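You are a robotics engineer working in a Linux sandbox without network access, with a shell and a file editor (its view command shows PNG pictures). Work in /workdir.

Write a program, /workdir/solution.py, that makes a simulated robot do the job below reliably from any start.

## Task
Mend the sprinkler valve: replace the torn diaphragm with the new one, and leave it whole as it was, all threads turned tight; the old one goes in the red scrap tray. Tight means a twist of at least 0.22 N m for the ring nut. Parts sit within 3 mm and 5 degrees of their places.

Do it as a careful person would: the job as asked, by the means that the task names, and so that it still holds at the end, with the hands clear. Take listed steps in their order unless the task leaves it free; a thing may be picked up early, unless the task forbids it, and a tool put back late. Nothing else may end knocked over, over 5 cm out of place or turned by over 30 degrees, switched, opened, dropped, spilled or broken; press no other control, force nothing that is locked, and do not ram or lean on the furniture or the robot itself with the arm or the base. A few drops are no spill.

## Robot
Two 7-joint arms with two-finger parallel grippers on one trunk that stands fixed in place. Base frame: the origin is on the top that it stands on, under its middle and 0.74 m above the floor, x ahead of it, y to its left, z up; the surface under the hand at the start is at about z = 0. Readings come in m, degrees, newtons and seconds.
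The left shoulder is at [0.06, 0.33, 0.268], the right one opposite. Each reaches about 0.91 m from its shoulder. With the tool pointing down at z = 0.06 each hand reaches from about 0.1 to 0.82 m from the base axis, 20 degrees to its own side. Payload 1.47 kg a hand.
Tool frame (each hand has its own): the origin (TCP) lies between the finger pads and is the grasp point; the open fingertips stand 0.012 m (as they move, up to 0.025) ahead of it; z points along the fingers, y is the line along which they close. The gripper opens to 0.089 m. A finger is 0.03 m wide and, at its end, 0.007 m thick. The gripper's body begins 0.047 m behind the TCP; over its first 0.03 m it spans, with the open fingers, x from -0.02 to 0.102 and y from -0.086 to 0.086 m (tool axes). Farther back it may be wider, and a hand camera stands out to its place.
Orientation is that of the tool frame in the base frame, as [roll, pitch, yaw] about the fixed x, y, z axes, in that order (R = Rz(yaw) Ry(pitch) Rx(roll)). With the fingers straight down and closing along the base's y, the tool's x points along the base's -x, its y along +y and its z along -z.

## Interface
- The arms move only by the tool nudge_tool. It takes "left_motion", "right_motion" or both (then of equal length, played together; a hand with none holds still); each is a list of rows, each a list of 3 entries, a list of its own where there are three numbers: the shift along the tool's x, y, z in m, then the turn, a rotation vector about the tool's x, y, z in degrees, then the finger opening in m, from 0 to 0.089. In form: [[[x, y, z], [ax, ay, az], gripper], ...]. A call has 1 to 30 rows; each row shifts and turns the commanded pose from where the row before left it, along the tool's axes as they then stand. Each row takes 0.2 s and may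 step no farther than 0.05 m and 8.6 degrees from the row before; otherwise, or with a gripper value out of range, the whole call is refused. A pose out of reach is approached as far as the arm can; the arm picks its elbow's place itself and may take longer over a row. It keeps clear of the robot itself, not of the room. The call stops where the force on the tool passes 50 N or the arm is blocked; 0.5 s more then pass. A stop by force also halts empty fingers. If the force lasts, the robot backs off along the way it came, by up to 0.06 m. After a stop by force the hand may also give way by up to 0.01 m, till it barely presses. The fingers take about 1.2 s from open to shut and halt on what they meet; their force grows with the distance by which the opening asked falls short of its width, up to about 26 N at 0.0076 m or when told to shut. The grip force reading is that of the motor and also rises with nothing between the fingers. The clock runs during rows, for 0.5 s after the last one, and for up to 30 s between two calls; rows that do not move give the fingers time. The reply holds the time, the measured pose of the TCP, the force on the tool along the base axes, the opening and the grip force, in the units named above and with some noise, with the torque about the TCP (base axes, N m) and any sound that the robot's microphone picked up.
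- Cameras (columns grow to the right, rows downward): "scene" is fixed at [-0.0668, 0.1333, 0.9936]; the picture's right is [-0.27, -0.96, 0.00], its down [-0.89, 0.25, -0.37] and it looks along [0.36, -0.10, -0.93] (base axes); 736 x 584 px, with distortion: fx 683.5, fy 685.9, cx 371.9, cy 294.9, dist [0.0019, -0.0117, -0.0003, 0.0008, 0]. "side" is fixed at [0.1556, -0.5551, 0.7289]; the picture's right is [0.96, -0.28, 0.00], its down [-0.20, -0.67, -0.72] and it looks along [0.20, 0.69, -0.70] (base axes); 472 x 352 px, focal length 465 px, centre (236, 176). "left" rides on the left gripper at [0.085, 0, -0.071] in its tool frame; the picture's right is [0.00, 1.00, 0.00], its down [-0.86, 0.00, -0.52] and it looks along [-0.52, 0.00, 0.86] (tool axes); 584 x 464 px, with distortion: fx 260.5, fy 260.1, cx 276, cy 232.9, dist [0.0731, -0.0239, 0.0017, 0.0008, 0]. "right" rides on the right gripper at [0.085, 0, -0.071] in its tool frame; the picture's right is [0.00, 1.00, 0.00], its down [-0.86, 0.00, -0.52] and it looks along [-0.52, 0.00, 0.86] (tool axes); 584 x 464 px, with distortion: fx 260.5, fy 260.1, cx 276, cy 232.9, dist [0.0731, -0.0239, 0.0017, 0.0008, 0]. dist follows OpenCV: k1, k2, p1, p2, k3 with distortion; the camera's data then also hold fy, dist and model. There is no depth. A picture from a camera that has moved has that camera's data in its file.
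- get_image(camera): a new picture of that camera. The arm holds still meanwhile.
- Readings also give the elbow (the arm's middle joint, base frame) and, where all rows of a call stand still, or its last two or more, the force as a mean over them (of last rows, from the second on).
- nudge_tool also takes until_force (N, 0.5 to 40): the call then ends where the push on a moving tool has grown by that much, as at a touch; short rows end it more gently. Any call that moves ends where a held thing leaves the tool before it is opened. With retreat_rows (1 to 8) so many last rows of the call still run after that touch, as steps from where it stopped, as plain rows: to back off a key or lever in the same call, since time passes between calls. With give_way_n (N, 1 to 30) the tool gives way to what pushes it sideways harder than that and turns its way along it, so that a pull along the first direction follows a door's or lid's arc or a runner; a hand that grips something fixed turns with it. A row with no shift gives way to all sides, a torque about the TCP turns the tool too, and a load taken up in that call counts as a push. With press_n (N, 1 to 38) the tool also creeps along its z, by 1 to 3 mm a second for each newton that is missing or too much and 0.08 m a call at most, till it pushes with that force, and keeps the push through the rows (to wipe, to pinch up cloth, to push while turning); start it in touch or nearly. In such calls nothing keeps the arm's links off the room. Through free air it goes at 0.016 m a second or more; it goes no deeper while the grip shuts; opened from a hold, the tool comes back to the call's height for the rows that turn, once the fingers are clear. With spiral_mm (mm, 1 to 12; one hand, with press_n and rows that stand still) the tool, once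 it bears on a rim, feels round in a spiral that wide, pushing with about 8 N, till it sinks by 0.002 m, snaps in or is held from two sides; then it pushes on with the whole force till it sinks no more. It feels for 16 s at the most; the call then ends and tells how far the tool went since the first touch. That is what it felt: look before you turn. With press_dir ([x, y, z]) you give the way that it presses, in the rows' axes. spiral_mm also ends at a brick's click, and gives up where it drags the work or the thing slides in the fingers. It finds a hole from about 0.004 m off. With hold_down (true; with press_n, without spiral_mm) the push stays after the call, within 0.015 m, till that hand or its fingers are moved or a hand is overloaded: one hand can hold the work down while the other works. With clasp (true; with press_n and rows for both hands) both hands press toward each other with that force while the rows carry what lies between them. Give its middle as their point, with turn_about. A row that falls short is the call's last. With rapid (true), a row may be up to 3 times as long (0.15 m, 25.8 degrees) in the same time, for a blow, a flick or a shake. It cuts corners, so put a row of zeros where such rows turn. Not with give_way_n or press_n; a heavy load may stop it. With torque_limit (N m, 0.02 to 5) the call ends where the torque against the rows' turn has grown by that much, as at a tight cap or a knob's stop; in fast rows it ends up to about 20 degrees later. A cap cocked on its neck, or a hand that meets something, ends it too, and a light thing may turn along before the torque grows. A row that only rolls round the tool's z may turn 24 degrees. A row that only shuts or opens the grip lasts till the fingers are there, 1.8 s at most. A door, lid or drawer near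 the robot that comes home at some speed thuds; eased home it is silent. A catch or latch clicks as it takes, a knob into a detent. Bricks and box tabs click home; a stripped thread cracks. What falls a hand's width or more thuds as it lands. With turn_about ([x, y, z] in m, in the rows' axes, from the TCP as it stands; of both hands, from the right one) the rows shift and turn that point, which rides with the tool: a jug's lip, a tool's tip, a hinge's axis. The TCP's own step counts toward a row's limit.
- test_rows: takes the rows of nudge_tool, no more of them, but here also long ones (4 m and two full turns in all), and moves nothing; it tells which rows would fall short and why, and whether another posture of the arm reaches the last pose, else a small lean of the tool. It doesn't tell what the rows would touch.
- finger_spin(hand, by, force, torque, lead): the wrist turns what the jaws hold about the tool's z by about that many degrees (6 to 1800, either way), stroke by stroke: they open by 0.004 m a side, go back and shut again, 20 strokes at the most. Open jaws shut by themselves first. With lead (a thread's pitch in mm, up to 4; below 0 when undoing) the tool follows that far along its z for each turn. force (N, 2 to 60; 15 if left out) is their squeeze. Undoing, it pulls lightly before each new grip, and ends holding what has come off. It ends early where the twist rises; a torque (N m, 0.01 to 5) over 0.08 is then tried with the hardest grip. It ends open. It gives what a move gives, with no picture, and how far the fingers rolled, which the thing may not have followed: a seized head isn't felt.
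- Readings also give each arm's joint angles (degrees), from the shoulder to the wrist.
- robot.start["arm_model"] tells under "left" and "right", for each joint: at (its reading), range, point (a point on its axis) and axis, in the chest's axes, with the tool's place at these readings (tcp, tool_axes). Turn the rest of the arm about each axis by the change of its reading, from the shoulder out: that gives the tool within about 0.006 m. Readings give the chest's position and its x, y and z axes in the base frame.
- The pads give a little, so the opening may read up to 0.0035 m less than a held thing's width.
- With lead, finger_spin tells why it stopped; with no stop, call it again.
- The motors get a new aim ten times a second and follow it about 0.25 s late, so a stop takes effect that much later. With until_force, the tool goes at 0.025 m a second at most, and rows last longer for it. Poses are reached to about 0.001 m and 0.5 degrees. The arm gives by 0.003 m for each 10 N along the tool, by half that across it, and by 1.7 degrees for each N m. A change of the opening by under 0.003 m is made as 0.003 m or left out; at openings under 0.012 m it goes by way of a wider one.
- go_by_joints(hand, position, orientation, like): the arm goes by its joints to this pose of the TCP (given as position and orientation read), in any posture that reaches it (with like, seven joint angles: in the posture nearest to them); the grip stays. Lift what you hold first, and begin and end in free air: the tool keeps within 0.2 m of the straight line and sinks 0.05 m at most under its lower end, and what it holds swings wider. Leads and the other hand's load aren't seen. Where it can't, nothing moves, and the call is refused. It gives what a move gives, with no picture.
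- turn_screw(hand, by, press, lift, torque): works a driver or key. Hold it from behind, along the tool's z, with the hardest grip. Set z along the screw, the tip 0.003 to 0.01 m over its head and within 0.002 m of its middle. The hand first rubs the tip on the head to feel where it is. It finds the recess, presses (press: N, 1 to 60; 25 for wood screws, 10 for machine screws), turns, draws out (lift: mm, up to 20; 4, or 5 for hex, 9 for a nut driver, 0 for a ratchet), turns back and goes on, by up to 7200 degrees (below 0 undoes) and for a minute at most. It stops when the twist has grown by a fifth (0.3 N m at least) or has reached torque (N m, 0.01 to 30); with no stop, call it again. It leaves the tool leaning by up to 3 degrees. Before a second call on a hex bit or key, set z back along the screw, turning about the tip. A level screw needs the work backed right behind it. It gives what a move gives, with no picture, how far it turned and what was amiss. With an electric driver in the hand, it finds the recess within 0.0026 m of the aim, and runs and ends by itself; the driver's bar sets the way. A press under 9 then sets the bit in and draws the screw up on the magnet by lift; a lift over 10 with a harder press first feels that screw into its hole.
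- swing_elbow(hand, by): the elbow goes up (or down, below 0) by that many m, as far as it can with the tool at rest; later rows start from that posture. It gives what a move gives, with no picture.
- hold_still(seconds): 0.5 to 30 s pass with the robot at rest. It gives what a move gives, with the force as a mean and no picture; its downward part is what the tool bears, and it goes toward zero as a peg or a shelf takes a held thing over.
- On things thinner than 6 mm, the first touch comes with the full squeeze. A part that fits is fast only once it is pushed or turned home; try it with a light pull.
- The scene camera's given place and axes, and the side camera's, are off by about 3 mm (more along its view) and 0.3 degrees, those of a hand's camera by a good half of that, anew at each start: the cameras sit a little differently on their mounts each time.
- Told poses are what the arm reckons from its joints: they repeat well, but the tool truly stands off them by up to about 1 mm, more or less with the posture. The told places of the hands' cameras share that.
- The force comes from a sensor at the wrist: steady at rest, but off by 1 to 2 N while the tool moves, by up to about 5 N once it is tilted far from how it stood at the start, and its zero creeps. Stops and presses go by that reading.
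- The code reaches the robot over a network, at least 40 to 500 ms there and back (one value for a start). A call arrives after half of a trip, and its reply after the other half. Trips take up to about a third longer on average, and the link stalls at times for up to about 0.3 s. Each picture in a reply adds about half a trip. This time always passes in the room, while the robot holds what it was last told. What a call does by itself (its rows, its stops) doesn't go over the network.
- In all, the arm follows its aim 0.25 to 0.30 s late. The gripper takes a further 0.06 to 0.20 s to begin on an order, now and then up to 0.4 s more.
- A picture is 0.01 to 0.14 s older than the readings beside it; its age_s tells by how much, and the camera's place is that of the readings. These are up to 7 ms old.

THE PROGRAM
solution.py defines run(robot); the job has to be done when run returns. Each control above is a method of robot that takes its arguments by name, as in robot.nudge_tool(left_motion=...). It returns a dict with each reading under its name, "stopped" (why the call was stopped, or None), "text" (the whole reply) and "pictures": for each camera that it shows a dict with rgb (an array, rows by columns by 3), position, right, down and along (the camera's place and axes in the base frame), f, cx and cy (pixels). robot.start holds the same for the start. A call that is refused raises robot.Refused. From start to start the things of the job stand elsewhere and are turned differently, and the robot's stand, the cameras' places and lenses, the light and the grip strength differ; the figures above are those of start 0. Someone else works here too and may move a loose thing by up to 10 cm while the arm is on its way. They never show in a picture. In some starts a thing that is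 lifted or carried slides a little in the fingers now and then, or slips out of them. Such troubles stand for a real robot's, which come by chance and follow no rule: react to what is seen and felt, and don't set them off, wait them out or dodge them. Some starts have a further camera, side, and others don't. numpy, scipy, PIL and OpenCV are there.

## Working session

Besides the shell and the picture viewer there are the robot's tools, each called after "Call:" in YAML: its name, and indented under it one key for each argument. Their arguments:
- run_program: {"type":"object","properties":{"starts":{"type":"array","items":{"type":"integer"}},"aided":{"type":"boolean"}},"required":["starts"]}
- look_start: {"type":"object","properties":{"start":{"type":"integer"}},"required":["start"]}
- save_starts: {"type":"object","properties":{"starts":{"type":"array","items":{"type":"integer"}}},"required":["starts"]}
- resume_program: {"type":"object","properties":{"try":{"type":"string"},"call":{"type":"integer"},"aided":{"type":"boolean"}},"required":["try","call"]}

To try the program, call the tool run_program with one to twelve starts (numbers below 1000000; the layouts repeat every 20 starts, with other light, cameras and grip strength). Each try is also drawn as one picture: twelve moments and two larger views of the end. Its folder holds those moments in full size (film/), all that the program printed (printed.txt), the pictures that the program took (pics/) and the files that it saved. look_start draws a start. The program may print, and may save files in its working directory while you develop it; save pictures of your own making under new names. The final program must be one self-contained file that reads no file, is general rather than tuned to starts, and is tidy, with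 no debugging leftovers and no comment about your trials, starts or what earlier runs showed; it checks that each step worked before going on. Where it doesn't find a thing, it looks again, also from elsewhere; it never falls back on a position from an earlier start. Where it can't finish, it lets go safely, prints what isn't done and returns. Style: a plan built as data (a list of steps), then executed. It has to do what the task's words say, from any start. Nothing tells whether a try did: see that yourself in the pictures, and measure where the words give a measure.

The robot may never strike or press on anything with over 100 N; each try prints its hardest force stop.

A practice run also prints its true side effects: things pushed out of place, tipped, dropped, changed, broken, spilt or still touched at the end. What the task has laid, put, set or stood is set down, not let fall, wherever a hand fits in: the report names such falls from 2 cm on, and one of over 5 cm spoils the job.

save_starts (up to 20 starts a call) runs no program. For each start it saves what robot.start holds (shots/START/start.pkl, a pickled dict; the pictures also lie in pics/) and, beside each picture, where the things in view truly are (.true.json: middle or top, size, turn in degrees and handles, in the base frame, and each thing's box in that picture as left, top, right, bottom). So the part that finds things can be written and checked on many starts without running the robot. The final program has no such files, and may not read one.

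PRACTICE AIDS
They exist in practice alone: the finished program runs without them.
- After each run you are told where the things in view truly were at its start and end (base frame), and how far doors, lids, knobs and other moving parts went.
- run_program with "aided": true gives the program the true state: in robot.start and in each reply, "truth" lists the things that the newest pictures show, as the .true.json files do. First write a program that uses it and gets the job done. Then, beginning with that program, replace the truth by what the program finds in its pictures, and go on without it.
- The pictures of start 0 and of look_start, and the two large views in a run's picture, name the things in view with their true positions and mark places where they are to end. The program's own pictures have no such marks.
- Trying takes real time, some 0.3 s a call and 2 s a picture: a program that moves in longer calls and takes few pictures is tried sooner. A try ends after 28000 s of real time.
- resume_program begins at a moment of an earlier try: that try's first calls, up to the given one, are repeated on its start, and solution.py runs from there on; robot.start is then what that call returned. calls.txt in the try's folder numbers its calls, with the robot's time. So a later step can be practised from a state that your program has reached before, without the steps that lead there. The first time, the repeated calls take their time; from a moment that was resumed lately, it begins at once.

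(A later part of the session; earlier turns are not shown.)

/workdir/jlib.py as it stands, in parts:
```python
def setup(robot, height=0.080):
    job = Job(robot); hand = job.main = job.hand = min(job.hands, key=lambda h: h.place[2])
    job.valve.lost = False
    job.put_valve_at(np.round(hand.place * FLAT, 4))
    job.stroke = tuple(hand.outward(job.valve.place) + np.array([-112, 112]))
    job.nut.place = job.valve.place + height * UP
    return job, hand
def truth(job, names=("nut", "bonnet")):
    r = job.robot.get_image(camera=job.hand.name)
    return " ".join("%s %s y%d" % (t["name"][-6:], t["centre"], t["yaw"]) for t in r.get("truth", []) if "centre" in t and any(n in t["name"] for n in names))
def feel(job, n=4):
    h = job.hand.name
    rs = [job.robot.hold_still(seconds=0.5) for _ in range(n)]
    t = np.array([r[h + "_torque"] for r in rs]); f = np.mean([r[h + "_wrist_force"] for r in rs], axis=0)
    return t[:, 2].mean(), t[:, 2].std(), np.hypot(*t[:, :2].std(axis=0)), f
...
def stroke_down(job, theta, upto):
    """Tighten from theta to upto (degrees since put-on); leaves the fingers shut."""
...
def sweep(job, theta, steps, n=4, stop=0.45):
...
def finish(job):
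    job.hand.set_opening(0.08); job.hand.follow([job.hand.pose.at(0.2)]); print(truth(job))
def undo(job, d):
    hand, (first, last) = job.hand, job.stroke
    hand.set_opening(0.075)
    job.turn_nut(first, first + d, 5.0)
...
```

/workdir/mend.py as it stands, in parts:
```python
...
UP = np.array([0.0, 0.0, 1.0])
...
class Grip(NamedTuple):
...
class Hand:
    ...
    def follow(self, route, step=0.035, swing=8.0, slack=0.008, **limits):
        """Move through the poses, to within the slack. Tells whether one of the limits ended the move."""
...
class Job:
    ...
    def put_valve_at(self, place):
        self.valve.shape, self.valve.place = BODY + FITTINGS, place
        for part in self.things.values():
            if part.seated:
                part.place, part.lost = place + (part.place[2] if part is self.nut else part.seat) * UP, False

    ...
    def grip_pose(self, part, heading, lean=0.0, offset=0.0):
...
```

Call:
resume_program:
  try: "084_start264"
  call: 184
  aided: true

```text
start 264: the program ran to its end; ended at 1210 s after 513 calls; force stops 0; side effects: none; picture: runs/090_start264/film.png
truly, at the start (base frame, m): new diaphragm middle [0.143, 0.032, 0.014], turned -53.0 degrees; valve bonnet middle [0.23, 0.07, 0.107], turned -90.0 degrees; ring nut middle [0.23, 0.07, 0.082], turned -90.0 degrees; red scrap tray top [0.171, -0.208, 0.004], turned 108.0 degrees; leaflet middle [0.451, -0.006, 0.133], turned -108.0 degrees; red scrap tray middle [0.171, -0.208, 0.013], turned 108.0 degrees
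truly, at the end (base frame, m): new diaphragm middle [0.23, 0.07, 0.084], turned -53.0 degrees; valve bonnet middle [0.23, 0.07, 0.107], turned -87.0 degrees; ring nut middle [0.23, 0.07, 0.083], turned -103.0 degrees; torn diaphragm middle [0.171, -0.208, 0.018], turned -89.0 degrees; red scrap tray top [0.171, -0.209, 0.004], turned 108.0 degrees; leaflet middle [0.451, -0.006, 0.133], turned -108.0 degrees; red scrap tray middle [0.171, -0.209, 0.013], turned 108.0 degrees
1.23@-5 -0.09@6 0.81@-6 -0.81@6 [230.19  70.16] n2 0.08 j-0.1/0.0 n0 0.04 j-0.0/-0.0 | 870:-0.02~0.02/0.04  880:-0.04~0.02/0.05  890:0.02~0.02/0.03  894:-0.02~0.00/0.02
1.30@-3 -0.11@7 1.03@-6 -0.61@7 [229.98  70.14] n0 -0.09 j0.1/-0.0 n1 -0.01 j0.1/-0.0 | 870:0.05~0.00/0.03  880:-0.03~0.02/0.16  890:0.28~0.02/0.01  894:0.31~0.02/0.05
1.34@-3 -0.22@8 0.97@-6 -0.63@7 [230.03  70.11] n1 -0.08 j0.0/-0.0 n0 0.01 j-0.1/0.0 | 870:0.01~0.00/0.01  880:0.09~0.00/0.01  890:0.22~0.02/0.01  894:0.27~0.03/0.00
1.22@-3 -0.38@7 0.60@-4 -0.57@7 [230.21  70.01] n0 0.01 j-0.2/-0.1 n2 -0.07 j0.1/0.0 | 870:0.03~0.01/0.06  880:0.02~0.02/0.02  890:0.25~0.02/0.01  894:0.00~0.02/0.03
1.51@-3 -0.40@8 1.12@-6 -0.55@7 [229.91  70.09] n1 -0.09 j-0.3/-0.1 n2 -0.05 j-0.0/0.0 | 870:0.03~0.00/0.00  880:0.09~0.00/0.01  890:0.26~0.01/0.00  894:0.30~0.00/0.04
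1.23@-3 -0.00@9 0.95@-6 -0.73@7 [230.07  70.18] n0 0.05 j-0.3/0.1 n0 -0.02 j0.0/0.0 | 870:0.05~0.00/0.01  880:0.09~0.01/0.01  890:0.23~0.03/0.05  894:0.20~0.04/0.03
1.34@-3 -0.46@8 1.01@-5 -0.45@7 [229.94  69.98] n1 0.06 j0.0/-0.2 n1 -0.01 j-0.0/-0.0 | 870:-0.01~0.03/0.10  880:0.00~0.00/0.01  890:0.15~0.02/0.01  894:0.26~0.04/0.02
1.34@-2 -0.25@7 1.07@-6 -0.67@7 [230.   70.1] n0 0.02 j-0.1/-0.0 n3 0.08 j-0.0/0.0 | 870:0.03~0.01/0.05  880:0.05~0.00/0.01  890:0.20~0.01/0.01  894:0.11~0.09/0.20
bonnet [0.23, 0.07, 0.107] y-87 ng nut [0.23, 0.07, 0.083] y-103
```

```bash
cd /workdir
cat > body.py <<'EOF'
def back_sweep(job, theta, steps):
    hand, out = job.hand, []
    for d in steps:
        hand.follow([job.grip_pose(job.nut, hand.pose.heading + d)])
        m, sd, xy, f = feel(job, 3)
        out.append("-%d:%.2f~%.2f/%.2f" % (d, m, sd, xy))
    print("  ".join(out))
def run(robot):
    job, hand = setup(robot)
    job.put_valve_at(np.array([0.23007, 0.07044, 0.0]))
    job.nut.place = job.valve.place + 0.080 * UP
    theta = stroke_down(job, 0, 780)
    for tips in (0.013, 0.010):
        job.nut.grips = (Grip(tips, 0.0587, 0.075),)
        print("tips", tips)
        theta = stroke_down(job, theta, 880)
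        theta = stroke_down(job, theta, 890)
        theta = sweep(job, theta, [8] * 14, 4, stop=9)
        print(hand.place, hand.width, truth(job))
        back_sweep(job, theta, [3] * 5 + [10] * 3)
        print(truth(job))
        undo(job, 120); theta = 800
        print(truth(job))
    finish(job)
EOF
cat mend.py jlib.py body.py > solution.py
```

```text
(no output)
```

Call:
resume_program:
  try: "055_start248"
  call: 167
  aided: true

```text
start 248: the program ran to its end; ended at 641 s after 261 calls; force stops 0; side effects: none; picture: runs/091_start248/film.png
truly, at the start (base frame, m): new diaphragm middle [0.231, -0.328, 0.014], turned -93.0 degrees; valve bonnet middle [0.23, 0.07, 0.107], turned -90.0 degrees; ring nut middle [0.23, 0.07, 0.082], turned -90.0 degrees; red scrap tray top [0.258, -0.146, 0.004], turned -6.0 degrees; leaflet middle [0.485, 0.102, 0.133], turned -99.0 degrees; red scrap tray middle [0.258, -0.146, 0.013], turned -6.0 degrees
truly, at the end (base frame, m): valve bonnet middle [0.23, 0.07, 0.107], turned -91.0 degrees; ring nut middle [0.23, 0.07, 0.083], turned -118.0 degrees; torn diaphragm middle [0.26, -0.146, 0.018], turned -89.0 degrees; red scrap tray top [0.258, -0.146, 0.004], turned -6.0 degrees; leaflet middle [0.485, 0.102, 0.133], turned -99.0 degrees; red scrap tray middle [0.258, -0.146, 0.013], turned -6.0 degrees
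tips 0.013
898:-0.01~0.05/0.30  906:-0.03~0.03/0.28  914:-0.02~0.02/0.03  922:-0.04~0.02/0.02  930:-0.03~0.01/0.02  938:-0.02~0.01/0.02  946:-0.02~0.02/0.02  954:0.07~0.14/0.35  962:0.26~0.22/0.25  970:0.04~0.26/0.39  978:0.23~0.18/0.44  986:-0.01~0.13/0.46  994:0.07~0.13/0.46  1002:0.07~0.19/0.17
[0.2302 0.0701 0.1065] 0.0583 bonnet [0.23, 0.07, 0.107] y-91 ng nut [0.23, 0.07, 0.082] y77
-3:-0.23~0.20/0.52  -3:-0.39~0.11/0.48  -3:0.14~0.01/0.12  -3:-0.02~0.02/0.03  -3:-0.03~0.02/0.01  -10:-0.04~0.01/0.01  -10:-0.04~0.01/0.01  -10:-0.05~0.02/0.02
bonnet [0.23, 0.07, 0.107] y-91 ng nut [0.23, 0.07, 0.082] y117
bonnet [0.23, 0.07, 0.107] y-91 ng nut [0.23, 0.07, 0.083] y-123
tips 0.01
898:-0.01~0.04/0.25  906:-0.01~0.04/0.07  914:-0.03~0.03/0.07  922:-0.01~0.04/0.02  930:0.01~0.02/0.04  938:-0.01~0.02/0.03  946:-0.00~0.03/0.05  954:-0.01~0.04/0.17  962:0.12~0.22/0.11  970:0.23~0.18/0.29  978:-0.07~0.15/0.40  986:0.17~0.13/0.28  994:0.09~0.26/0.30  1002:0.09~0.24/0.41
[0.23   0.0704 0.1024] 0.0587 bonnet [0.23, 0.07, 0.107] y-91 ng nut [0.23, 0.07, 0.082] y77
-3:0.01~0.20/0.45  -3:-0.02~0.01/0.01  -3:-0.04~0.01/0.01  -3:-0.04~0.01/0.02  -3:-0.03~0.00/0.02  -10:0.01~0.03/0.04  -10:-0.03~0.04/0.05  -10:-0.02~0.03/0.05
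bonnet [0.23, 0.07, 0.107] y-91 ng nut [0.23, 0.07, 0.082] y122
bonnet [0.23, 0.07, 0.107] y-91 ng nut [0.23, 0.07, 0.083] y-118
bonnet [0.23, 0.07, 0.107] y-91 ng nut [0.23, 0.07, 0.083] y-118
```

```bash
cd /workdir; ls; wc -l mend.py jlib.py body.py
```

```text
__pycache__
aided1.py
base.py
body.py
build.sh
cam.py
crop.py
drive.tmpl
drive12.py
drive125.py
e19.py
e20.py
e21.py
e22.py
e23.py
e24.py
e25.py
e26.py
e27.py
e28.py
e29.py
e30.py
e31.py
e32.py
e33.py
e34.py
e35.py
e36.py
e37.py
e38.py
e39.py
e40.py
e41.py
ed.py
ex1.py
ex2.py
inject.py
inject2.py
inject3.py
inject4.py
inject5.py
jlib.py
lg.py
mend.py
mont.py
old_mend_016.py
old_mend_017.py
old_mend_018.py
old_mend_019.py
old_mend_020.py
old_mend_021.py
old_mend_023.py
old_mend_028.py
old_mend_029.py
old_mend_030.py
old_mend_033.py
old_mend_041.py
old_mend_047.py
old_mend_053.py
old_mend_055.py
pc.py
pics
plib.py
probe.py
probe2.py
probe3.py
rp.py
runs
shim.py
shots
solution.py
start0
t1.py
t10.py
t11.py
t12.py
t13.py
t14.py
t15.py
t16.py
t17.py
t18.py
t2.py
t20.py
t3.py
t4.py
t40.py
t41.py
t42.py
t43.py
t5.py
t50.py
t51.py
t52.py
t6.py
t7.py
t8.py
t9.py
tmp
tr.py
ts.sh
tt.sh
twtrace.py
vis.py
 1370 mend.py
  160 jlib.py
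   24 body.py
 1554 total
```

```bash
cd /workdir; sed -n 1,420p mend.py
```

```text
"""Mend the sprinkler valve: swap the torn diaphragm for the new one and close the valve tight.

Things are found by matching the outlines of simple solids to the colours in the pictures.
The valve's axis is then felt with the fingers, which also calibrates the hand's camera.
Lengths are in metres and angles in degrees.
"""
import contextlib
import itertools
import math
from dataclasses import dataclass, field, replace
from typing import NamedTuple

import cv2
import numpy as np
from scipy.spatial.transform import Rotation

PLAN = [
    ("survey", None),
    ("centre_on_valve", None),
    ("unscrew", "ring nut"),
    ("set_aside", "ring nut"),
    ("set_aside", "bonnet"),
    ("set_aside", "spring"),
    ("scrap", "torn diaphragm"),
    ("insert", "new diaphragm"),
    ("insert", "spring"),
    ("insert", "bonnet"),
    ("screw_on", "ring nut"),
    ("tighten", "ring nut"),
    ("withdraw", None),
]
RESTS_ON = {"spring": "new diaphragm", "bonnet": "spring", "ring nut": "bonnet"}
ATTEMPTS = 16

UP = np.array([0.0, 0.0, 1.0])
FLAT = np.array([1.0, 1.0, 0.0])
PITCH = 0.003
MOST_TURNING = 2200                 # over twice what the nut's thread takes
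TIGHT = 0.3                         # N m, with a margin over the 0.22 that is asked
NUT_TIGHT_AT = 0.072                # height of the nut's foot when it is home
NUT_LOOSE_AT = NUT_TIGHT_AT + PITCH / 2
TRAY_FLOOR = 0.004
STROKES = [(-112, 112), (-135, 45), (-45, 135), (-125, 25), (-25, 125), (-70, 70), (-125, -15), (15, 125)]
RIGHTING_LEANS = (-55.0, 35.0)      # a lying part is taken at the first lean and stood up at the second
SHOULDERS = {"left": np.array([0.06, 0.33, 0.0]), "right": np.array([0.06, -0.33, 0.0])}
SHOULDER_HEIGHT = 0.268
TUCKED = [40, -35, -45, 120, -27, 97]       # the first six joints of an arm at rest with its elbow held outward


class Retry(Exception):
    """The step did not work and is to be begun again."""


class Stuck(Retry):
    """An arm has been held up."""

    def __init__(self, hand):
        super().__init__("the arm did not get where it was sent")
        self.hand = hand


class GiveUp(Exception):
    """The job cannot be finished."""


# ---------------------------------------------------------------------------------------------
# Shapes: lists of (material, corners of a convex solid), from the foot upward.

def turn(axis, degrees):
    return Rotation.from_euler(axis, degrees, degrees=True).as_matrix()


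def azimuth(direction):
    return math.degrees(math.atan2(direction[1], direction[0]))


def nearest_turn(angle, near):
    """The same angle, give or take whole turns, that lies nearest to another."""
    return near + (angle - near + 180) % 360 - 180


def drum(radius, low, high, top_radius=None):
    a = np.linspace(0, 2 * np.pi, 32, endpoint=False)
    return np.vstack([np.column_stack([r * np.cos(a), r * np.sin(a), np.full_like(a, z)])
                      for r, z in ((radius, low), (top_radius or radius, high))])


def pipe(radius, half_length):
    return drum(radius, -half_length, half_length)[:, [0, 2, 1]] + 0.037 * UP


def box(xs, ys, zs):
    return np.array([[x, y, z] for x in xs for y in ys for z in zs])


def posed(shape, place, axes=np.eye(3)):
    return [(material, corners @ axes.T + place) for material, corners in shape]


def corners_of(shape):
    return np.vstack([corners for _, corners in shape])


def diaphragm(disc, stem):
    return [(disc, drum(0.019, 0.0005, 0.004)), (stem, drum(0.0048, 0.004, 0.0245))]


BODY = [("board", box((-0.045, 0.045), (-0.14, 0.14), (0.0, 0.012))), ("white", pipe(0.0155, 0.13)),
        ("dark", pipe(0.018, 0.05)), ("dark", drum(0.0245, 0.025, 0.081))]
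FITTINGS = [("any", pipe(0.02, 0.138))] + [("any", box((-0.043, 0.043), (0.1 * end, 0.138 * end), (0.0, 0.015)))
                                           for end in (-1, 1)]
NUT = [("grey", drum(0.029, 0.001, 0.0172)), ("hole", drum(0.016, 0.0152, 0.0152))]
BONNET = [("green", drum(0.0235, 0.006, 0.009)), ("green", drum(0.016, 0.009, 0.026)),
          ("green", drum(0.016, 0.026, 0.032, 0.0115)), ("dark", drum(0.0115, 0.032, 0.0595))]
SPRING = [("coil", drum(0.008, -0.0005, 0.0245))]
TRAY = [("red", np.vstack([drum(0.011, 0.0, 0.024) + at for at in box((-0.048, 0.048), (-0.038, 0.038), (0,))]))]
VALVE_TOP = posed(NUT[:1], NUT_TIGHT_AT * UP) + posed(BONNET[1:], 0.075 * UP)
ROBOT = [("any", corners) for corners in
         [drum(0.052, 0.0, 0.06), box((-0.06, 0.067), (-0.026, 0.026), (0.08, 0.115)),
          box((-0.09, 0.015), (-0.03, 0.03), (0.1, 0.25))]
         + [drum(r, 0.0, h) + at for r, h in ((0.064, 0.02), (0.05, 0.25)) for at in SHOULDERS.values()]]


def fingertip(opening):
    """How far the fingertips stand ahead of the TCP."""
    return 0.012 + 0.013 * math.sqrt(max(0.0, 1 - (opening / 0.089) ** 2))


def fingers(opening):
    tip, half = fingertip(opening), opening / 2
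    shape = []
    for side in (-1, 1):
        end = box((-0.015, 0.015), (side * half, side * (half + 0.007)), (tip,))
        knuckle = box((-0.015, 0.015), (side * half, side * (half + 0.02)), (tip - 0.04,))
        root = box((-0.018, 0.018), (side * 0.01, side * (0.055 + 0.7 * half)), (-0.047,))
        shape += [("any", np.vstack([end, knuckle])), ("any", np.vstack([knuckle, root]))]
    return shape


def gripper_points(opening):
    """Points that fill the gripper, in the tool's axes."""
    linkage = [box((-0.022, 0.022), (0.0, side * (0.068 + 0.2 * opening)), (-0.08, -0.045)) for side in (-1, 1)]
    housing = box((-0.038, 0.038), (-0.052, 0.052), (-0.15, -0.075))
    camera = box((0.022, 0.105), (-0.02, 0.02), (-0.1, -0.053))
    blend = np.linspace([1, 0], [0, 1], 6)
    weights = np.kron(np.kron(blend, blend), blend)
    return np.vstack([weights @ corners for corners in [*linkage, housing, camera, *(c for _, c in fingers(opening))]])


class Grip(NamedTuple):
    tips: float                 # how far up a part's axis the fingertips come
    width: float                # the part's width there
    opening: float              # how wide the fingers open around it


@dataclass(eq=False)
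class Thing:
    shape: list
    colour: str                 # the material by which it is spotted
    grips: tuple = ()           # for a part of the valve: when it stands, when it lies and, if that differs, endwise
    tilts: tuple = ()           # of its axis, in the ways in which it can lie
    seat: float = 0.0           # height of its foot when it is put into the valve
    seated: bool = False
    place: np.ndarray = None    # its foot, as last known
    axes: np.ndarray = field(default_factory=lambda: np.eye(3))
    heading: float = None       # the hand's heading when it was set down
    lost: bool = True
    fallen: bool = False        # it may lie any way up, or rest on something
    endwise: bool = False       # it lies where the fingers do not fit at its sides
    misses: list = field(default_factory=list)      # where it seemed to be, but could not be taken
    doubts: int = 0             # how often it did not show between the fingers
    refusals: int = 0           # how often it did not sink into its seat

    @property
    def lying(self):
        return bool(self.axes[2, 2] < 0.5)

    @property
    def grip(self):
        return self.grips[-1 if self.lying and self.endwise else self.lying]

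    @property
    def play(self):
        """How far it can slide down in the fingers and still be held."""
        return corners_of(self.shape)[:, 2].max() + 0.004 - self.grips[0].tips

    def solids(self):
        return posed(self.shape, self.place, self.axes)

    def middle(self):
        return corners_of(self.solids()).mean(axis=0) * FLAT

    def stances(self):
        """The ways in which it may rest on the table, as (height of its foot, axes)."""
        if not self.grips:
            return [(0.0, turn("z", angle)) for angle in range(0, 180, 15)]
        stances = [(0.0, np.eye(3) if self.lying else self.axes)]
        for tilt in self.tilts if self.fallen else ():
            height = -np.min(corners_of(self.shape) @ turn("y", tilt)[2])
            angles = range(0, 360, 20) if tilt < 180 else (0,)
            stances += [(height, turn("z", angle) @ turn("y", tilt)) for angle in angles]
        return stances


def job_things():
    stem, rim = Grip(0.014, 0.0084, 0.026), Grip(0.006, 0.039, 0.058)
    nut = Grip(0.0045, 0.0587, 0.075), Grip(0.014, 0.0587, 0.078)
    bonnet = Grip(0.0385, 0.024, 0.042), Grip(0.052, 0.024, 0.05), Grip(0.028, 0.05, 0.085)
    spring = Grip(0.0105, 0.0158, 0.032), Grip(0.016, 0.0158, 0.04), Grip(0.012, 0.0158, 0.046)
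    return {
        "valve": Thing(BODY + VALVE_TOP, "green"),
        "tray": Thing(TRAY, "red"),
        "ring nut": Thing(NUT, "grey", nut, tilts=(90, 180), seat=0.080, seated=True, place=NUT_TIGHT_AT * UP),
        "bonnet": Thing(BONNET, "green", bonnet, tilts=(103,), seat=0.075, seated=True),
        "spring": Thing(SPRING, "coil", spring, tilts=(90,), seat=0.074, seated=True),
        "torn diaphragm": Thing(diaphragm("worn", "any"), "worn", (stem, rim), tilts=(125,), seat=0.070, seated=True),
        "new diaphragm": Thing(diaphragm("blue", "white"), "blue", (stem, rim), tilts=(125,), seat=0.070),
    }


# ---------------------------------------------------------------------------------------------
# Seeing

def ramp(value, zero, one):
    return np.clip((value - zero) / (one - zero), 0.0, 1.0)


def blur(image, sigma):
    return cv2.GaussianBlur(image, (0, 0), sigma)


def window(image, low, high):
    """The part of an image between two pixel corners, zero outside it."""
    shift = np.float32([[1, 0, -low[0]], [0, 1, -low[1]]])
    return cv2.warpAffine(image, shift, tuple(map(int, high - low)), flags=cv2.INTER_NEAREST)


def materials(rgb, seen):
    """How much each pixel looks like each material, judged against the colour of the table's wood."""
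    log = np.log(blur(np.float32(rgb), 0.7) + 6)
    tone = np.dstack([log[..., 0] - log[..., 1], log[..., 2] - log[..., 1], log.mean(axis=2)])
    sample = tone[::4, ::4][seen[::4, ::4] > 0]
    wood = np.array([0.09, -0.3, 0.0])
    for width in (0.1, 0.06, 0.04, 0.03, 0.03):
        weight = np.exp(-np.sum((sample - wood)[:, :2] ** 2, axis=1) / (2 * width ** 2)) + 1e-12
        wood = weight @ sample / weight.sum()
    red, blue, light = np.moveaxis(tone - np.float32(wood), 2, 0)
    cool, green = blue - red, -blue - red
    looks = {"blue": ramp(cool, 0.45, 1.1), "green": ramp(green, 0.05, 0.45), "red": ramp(red, 0.25, 0.65)}
    plain = 1 - np.maximum.reduce(list(looks.values()))
    pale = ramp(cool, 0.05, 0.22) * plain
    ground = blur(cv2.morphologyEx(blur(cool, 1.5), cv2.MORPH_OPEN, np.ones((41, 41))), 3)
    looks.update(board=ramp(-cool, 0.05, 0.18) * plain,
                 white=pale * ramp(light, -0.25, 0.15),
                 dark=np.maximum(pale * ramp(light, 0.15, -0.15), plain * ramp(light, -0.6, -1.0)),
                 grey=ramp(cool, 0.03, 0.3) * plain * ramp(light, 0.3, 0.05),
                 worn=ramp(cool, 0.03, 0.18) * plain,
                 coil=ramp(cool - ground, 0.03, 0.15) * plain,
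                 wood=ramp(abs(cool), 0.14, 0.08) * ramp(abs(green), 0.14, 0.08) * ramp(light, -1.0, -0.7))
    looks["ground"] = np.maximum.reduce([looks["wood"], looks["board"], looks["red"]])
    return looks


class View:
    """One picture with its camera. `shift` corrects the camera's told place."""

    def __init__(self, picture, shift=0.0, gripper=None):
        self.eye = np.array(picture["position"]) + shift
        self.axes = np.array([picture["right"], picture["down"], picture["along"]])
        self.focal = np.array([picture["f"], picture.get("fy", picture["f"])])
        self.centre = np.array([picture["cx"], picture["cy"]])
        self.dist = picture.get("dist", np.zeros(5))
        self.size = np.array(picture["rgb"].shape[1::-1])
        self.clear = np.ones(self.size[::-1], np.float32)
        if gripper:
            self.clear[int(0.9 * self.size[1]):] = 0
            self.clear *= 1 - self.covered(gripper)
        self.seen = self.clear
        self.looks = materials(picture["rgb"], self.clear)

    def project(self, points):
        local = (points - self.eye) @ self.axes.T
        flat = np.clip(local[..., :2] / np.maximum(local[..., 2:], 1e-3), -3.0, 3.0)
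        x, y = flat[..., 0], flat[..., 1]
        k1, k2, p1, p2, k3 = self.dist
        rr = np.minimum(x * x + y * y, 2.2)
        scale = 1 + rr * (k1 + rr * (k2 + rr * k3))
        bent = [x * scale + 2 * p1 * x * y + p2 * (rr + 2 * x * x), y * scale + 2 * p2 * x * y + p1 * (rr + 2 * y * y)]
        return np.stack(bent, axis=-1) * self.focal + self.centre

    def covered(self, solids):
        mask = np.zeros(self.size[::-1], np.uint8)
        for _, corners in solids:
            if np.all((corners - self.eye) @ self.axes[2] > 0):
                cv2.fillConvexPoly(mask, cv2.convexHull(np.int32(self.project(corners))), 1)
        return cv2.dilate(mask, np.ones((5, 5)))

    def ignore(self, solids):
        self.seen = self.clear * (1 - self.covered(solids))

    def sample(self, material, points):
        """How much the picture looks like the material at these points; zero where they are not seen."""
        image = np.float32(self.seen * self.looks.get(material, 1.0))
        pixels = np.float32(self.project(points)).reshape(len(points), -1, 2)
        return cv2.remap(image, pixels, None, cv2.INTER_LINEAR).reshape(points.shape[:-1])

    def share(self, material, place, radius):
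        """The share of a circle, as far as it is seen, that shows the material."""
        circle = drum(radius, 0.0, 0.0) + place
        return self.sample(material, circle).sum() / max(self.sample("any", circle).sum(), 8.0)

    def match(self, solids, reach, edge):
        """Slide the solids' outlines over the picture. Gives the best level shift and its quality, 0 to 1."""
        middle = corners_of(solids).mean(axis=0)
        pixel = self.project(middle)
        if np.any(pixel < 0) or np.any(pixel > self.size) or np.linalg.norm(middle - self.eye) < 0.07:
            return np.zeros(3), 0.0
        per_metre = (self.project(middle + 0.001 * np.eye(3)[:2]) - pixel).T / 0.001
        scale = np.abs(per_metre).sum(axis=1).max()
        sigma, slack = max(1.2, edge * scale), int(reach * scale) + 2
        pixels = self.project(corners_of(solids))
        low, high = np.int32(pixels.min(axis=0) - 3 * sigma), np.int32(pixels.max(axis=0) + 3 * sigma)
        names = sorted({material for material, _ in solids})
        canvas = np.zeros(3 * (high - low)[::-1], np.uint8)
        to_eye = self.eye - middle
        for material, corners in sorted(solids, key=lambda solid: (solid[0] == "hole", solid[1].mean(axis=0) @ to_eye)):
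            hull = cv2.convexHull(np.int32(16 * (3 * (self.project(corners) - low) + 1)))
            cv2.fillConvexPoly(canvas, hull, names.index(material) + 1, shift=4)
        seen, around = window(self.seen, low, high), window(self.seen, low - slack, high + slack)
        response, whole, shown = 0.0, 1e-9, 0.0
        for label, material in enumerate(names, 1):
            if material in self.looks:
                mask = cv2.resize(np.float32(canvas == label), seen.shape[::-1], interpolation=cv2.INTER_AREA)
                mask = blur(mask, 0.8)
                kernel = mask - blur(mask, sigma)
                whole, shown = whole + np.sum(kernel * mask), shown + np.sum(kernel * mask * seen)
                area = window(self.looks[material], low - slack, high + slack) * around
                response = response + cv2.matchTemplate(area, kernel * seen, cv2.TM_CCORR)
        row, column = np.unravel_index(np.argmax(response[1:-1, 1:-1]), (2 * slack - 1,) * 2)
        peak = response[row:row + 3, column:column + 3]
        fine = [np.clip((c - a) / max(2 * (2 * b - a - c), 1e-9), -1, 1) for a, b, c in (peak[1], peak[:, 1])]
        shift = np.linalg.solve(per_metre, np.array([column, row]) + 1 - slack + fine)
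        return np.append(shift, 0.0), float(peak[1, 1] / max(shown, 0.5 * whole))

    def fit(self, shape, place, axes=np.eye(3), reach=0.008):
        """The best match near a place, as (quality, place, axes)."""
        for reach, edge in ((reach, 0.003), (0.002, 0.0015)):
            shift, quality = self.match(posed(shape, place, axes), reach, edge)
            place = place + shift
        return quality, place, axes

    def search(self, thing, zone):
        """The good matches for a thing, as (quality, place, axes), in a zone (a mask over the table's grid)."""
        coloured = corners_of([solid for solid in thing.shape if solid[0] == thing.colour])
        hits = GRID[zone & (self.sample(thing.colour, GRID + (coloured[:, 2].mean() + 0.005) * UP) > 0.45)]
        rough = []
        for seed in np.unique(np.round(hits / 0.025), axis=0) * 0.025:
            for height, axes in thing.stances():
                place = seed - axes @ coloured.mean(axis=0) * FLAT + height * UP
                shift, quality = self.match(posed(thing.shape, place, axes), 0.018, 0.004)
                rough.append((quality, place + shift, axes))
        found = []
        for quality, place, axes in sorted(rough, key=lambda match: -match[0]):
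            rivals = [other[1] for other in found if abs(other[2][2, 2] - axes[2, 2]) < 0.5]
            if quality > 0.25 and sum(np.linalg.norm(place - other) < 0.02 for other in rivals) <= bool(place[2]):
                best = self.fit(thing.shape, place, axes)
                for angle in (8, -8, 4, -4, 2, -2) if place[2] or not thing.grips else ():
                    other = self.fit(thing.shape, best[1], turn("z", angle) @ best[2])
                    best = other if other[0] > best[0] else best
                found.append(best)
        return found


# ---------------------------------------------------------------------------------------------
# The table as a map

CELL = 0.004
GRID = np.moveaxis(np.mgrid[-0.12:0.759:CELL, -0.62:0.619:CELL, 0:1], 0, -1)[:, :, 0]


def cell(points):
    index = np.clip(np.round((points[..., :2] - GRID[0, 0, :2]) / CELL), 0, np.array(GRID.shape[:2]) - 1).astype(int)
    return index[..., 0], index[..., 1]


def disc(radius):
    return cv2.getStructuringElement(cv2.MORPH_ELLIPSE, (2 * round(radius / CELL) + 1,) * 2)


def depth_inside(mask):
    return cv2.distanceTransform(np.uint8(mask), cv2.DIST_L2, 5) * CELL


def distance_from(place):
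    return np.linalg.norm((GRID - place) * FLAT, axis=2)


def relief(solids):
    heights = np.zeros(GRID.shape[:2], np.float32)
    for _, corners in sorted(solids, key=lambda solid: solid[1][:, 2].max()):
        outline = cv2.convexHull(np.int32(np.column_stack(cell(corners)[::-1])))
        cv2.fillConvexPoly(heights, outline, float(corners[:, 2].max()) + 0.002)
    return heights


def lowest(heights, points, pose):
    """The lowest height of the TCP, over the pose's place, at which points in the tool's axes clear the heights."""
    offsets = points @ pose.axes().T
    return float(np.max(heights[cell(offsets + pose.place)] - offsets[:, 2]))


class Table:
    """Where the table has been seen bare. The rest counts as tall and steep, like the leaflet on its stand."""

    def __init__(self):
        self.bare = np.zeros(GRID.shape[:2], bool)
        self.top = self.bare

    def add(self, view, solids):
        view.ignore([])
```

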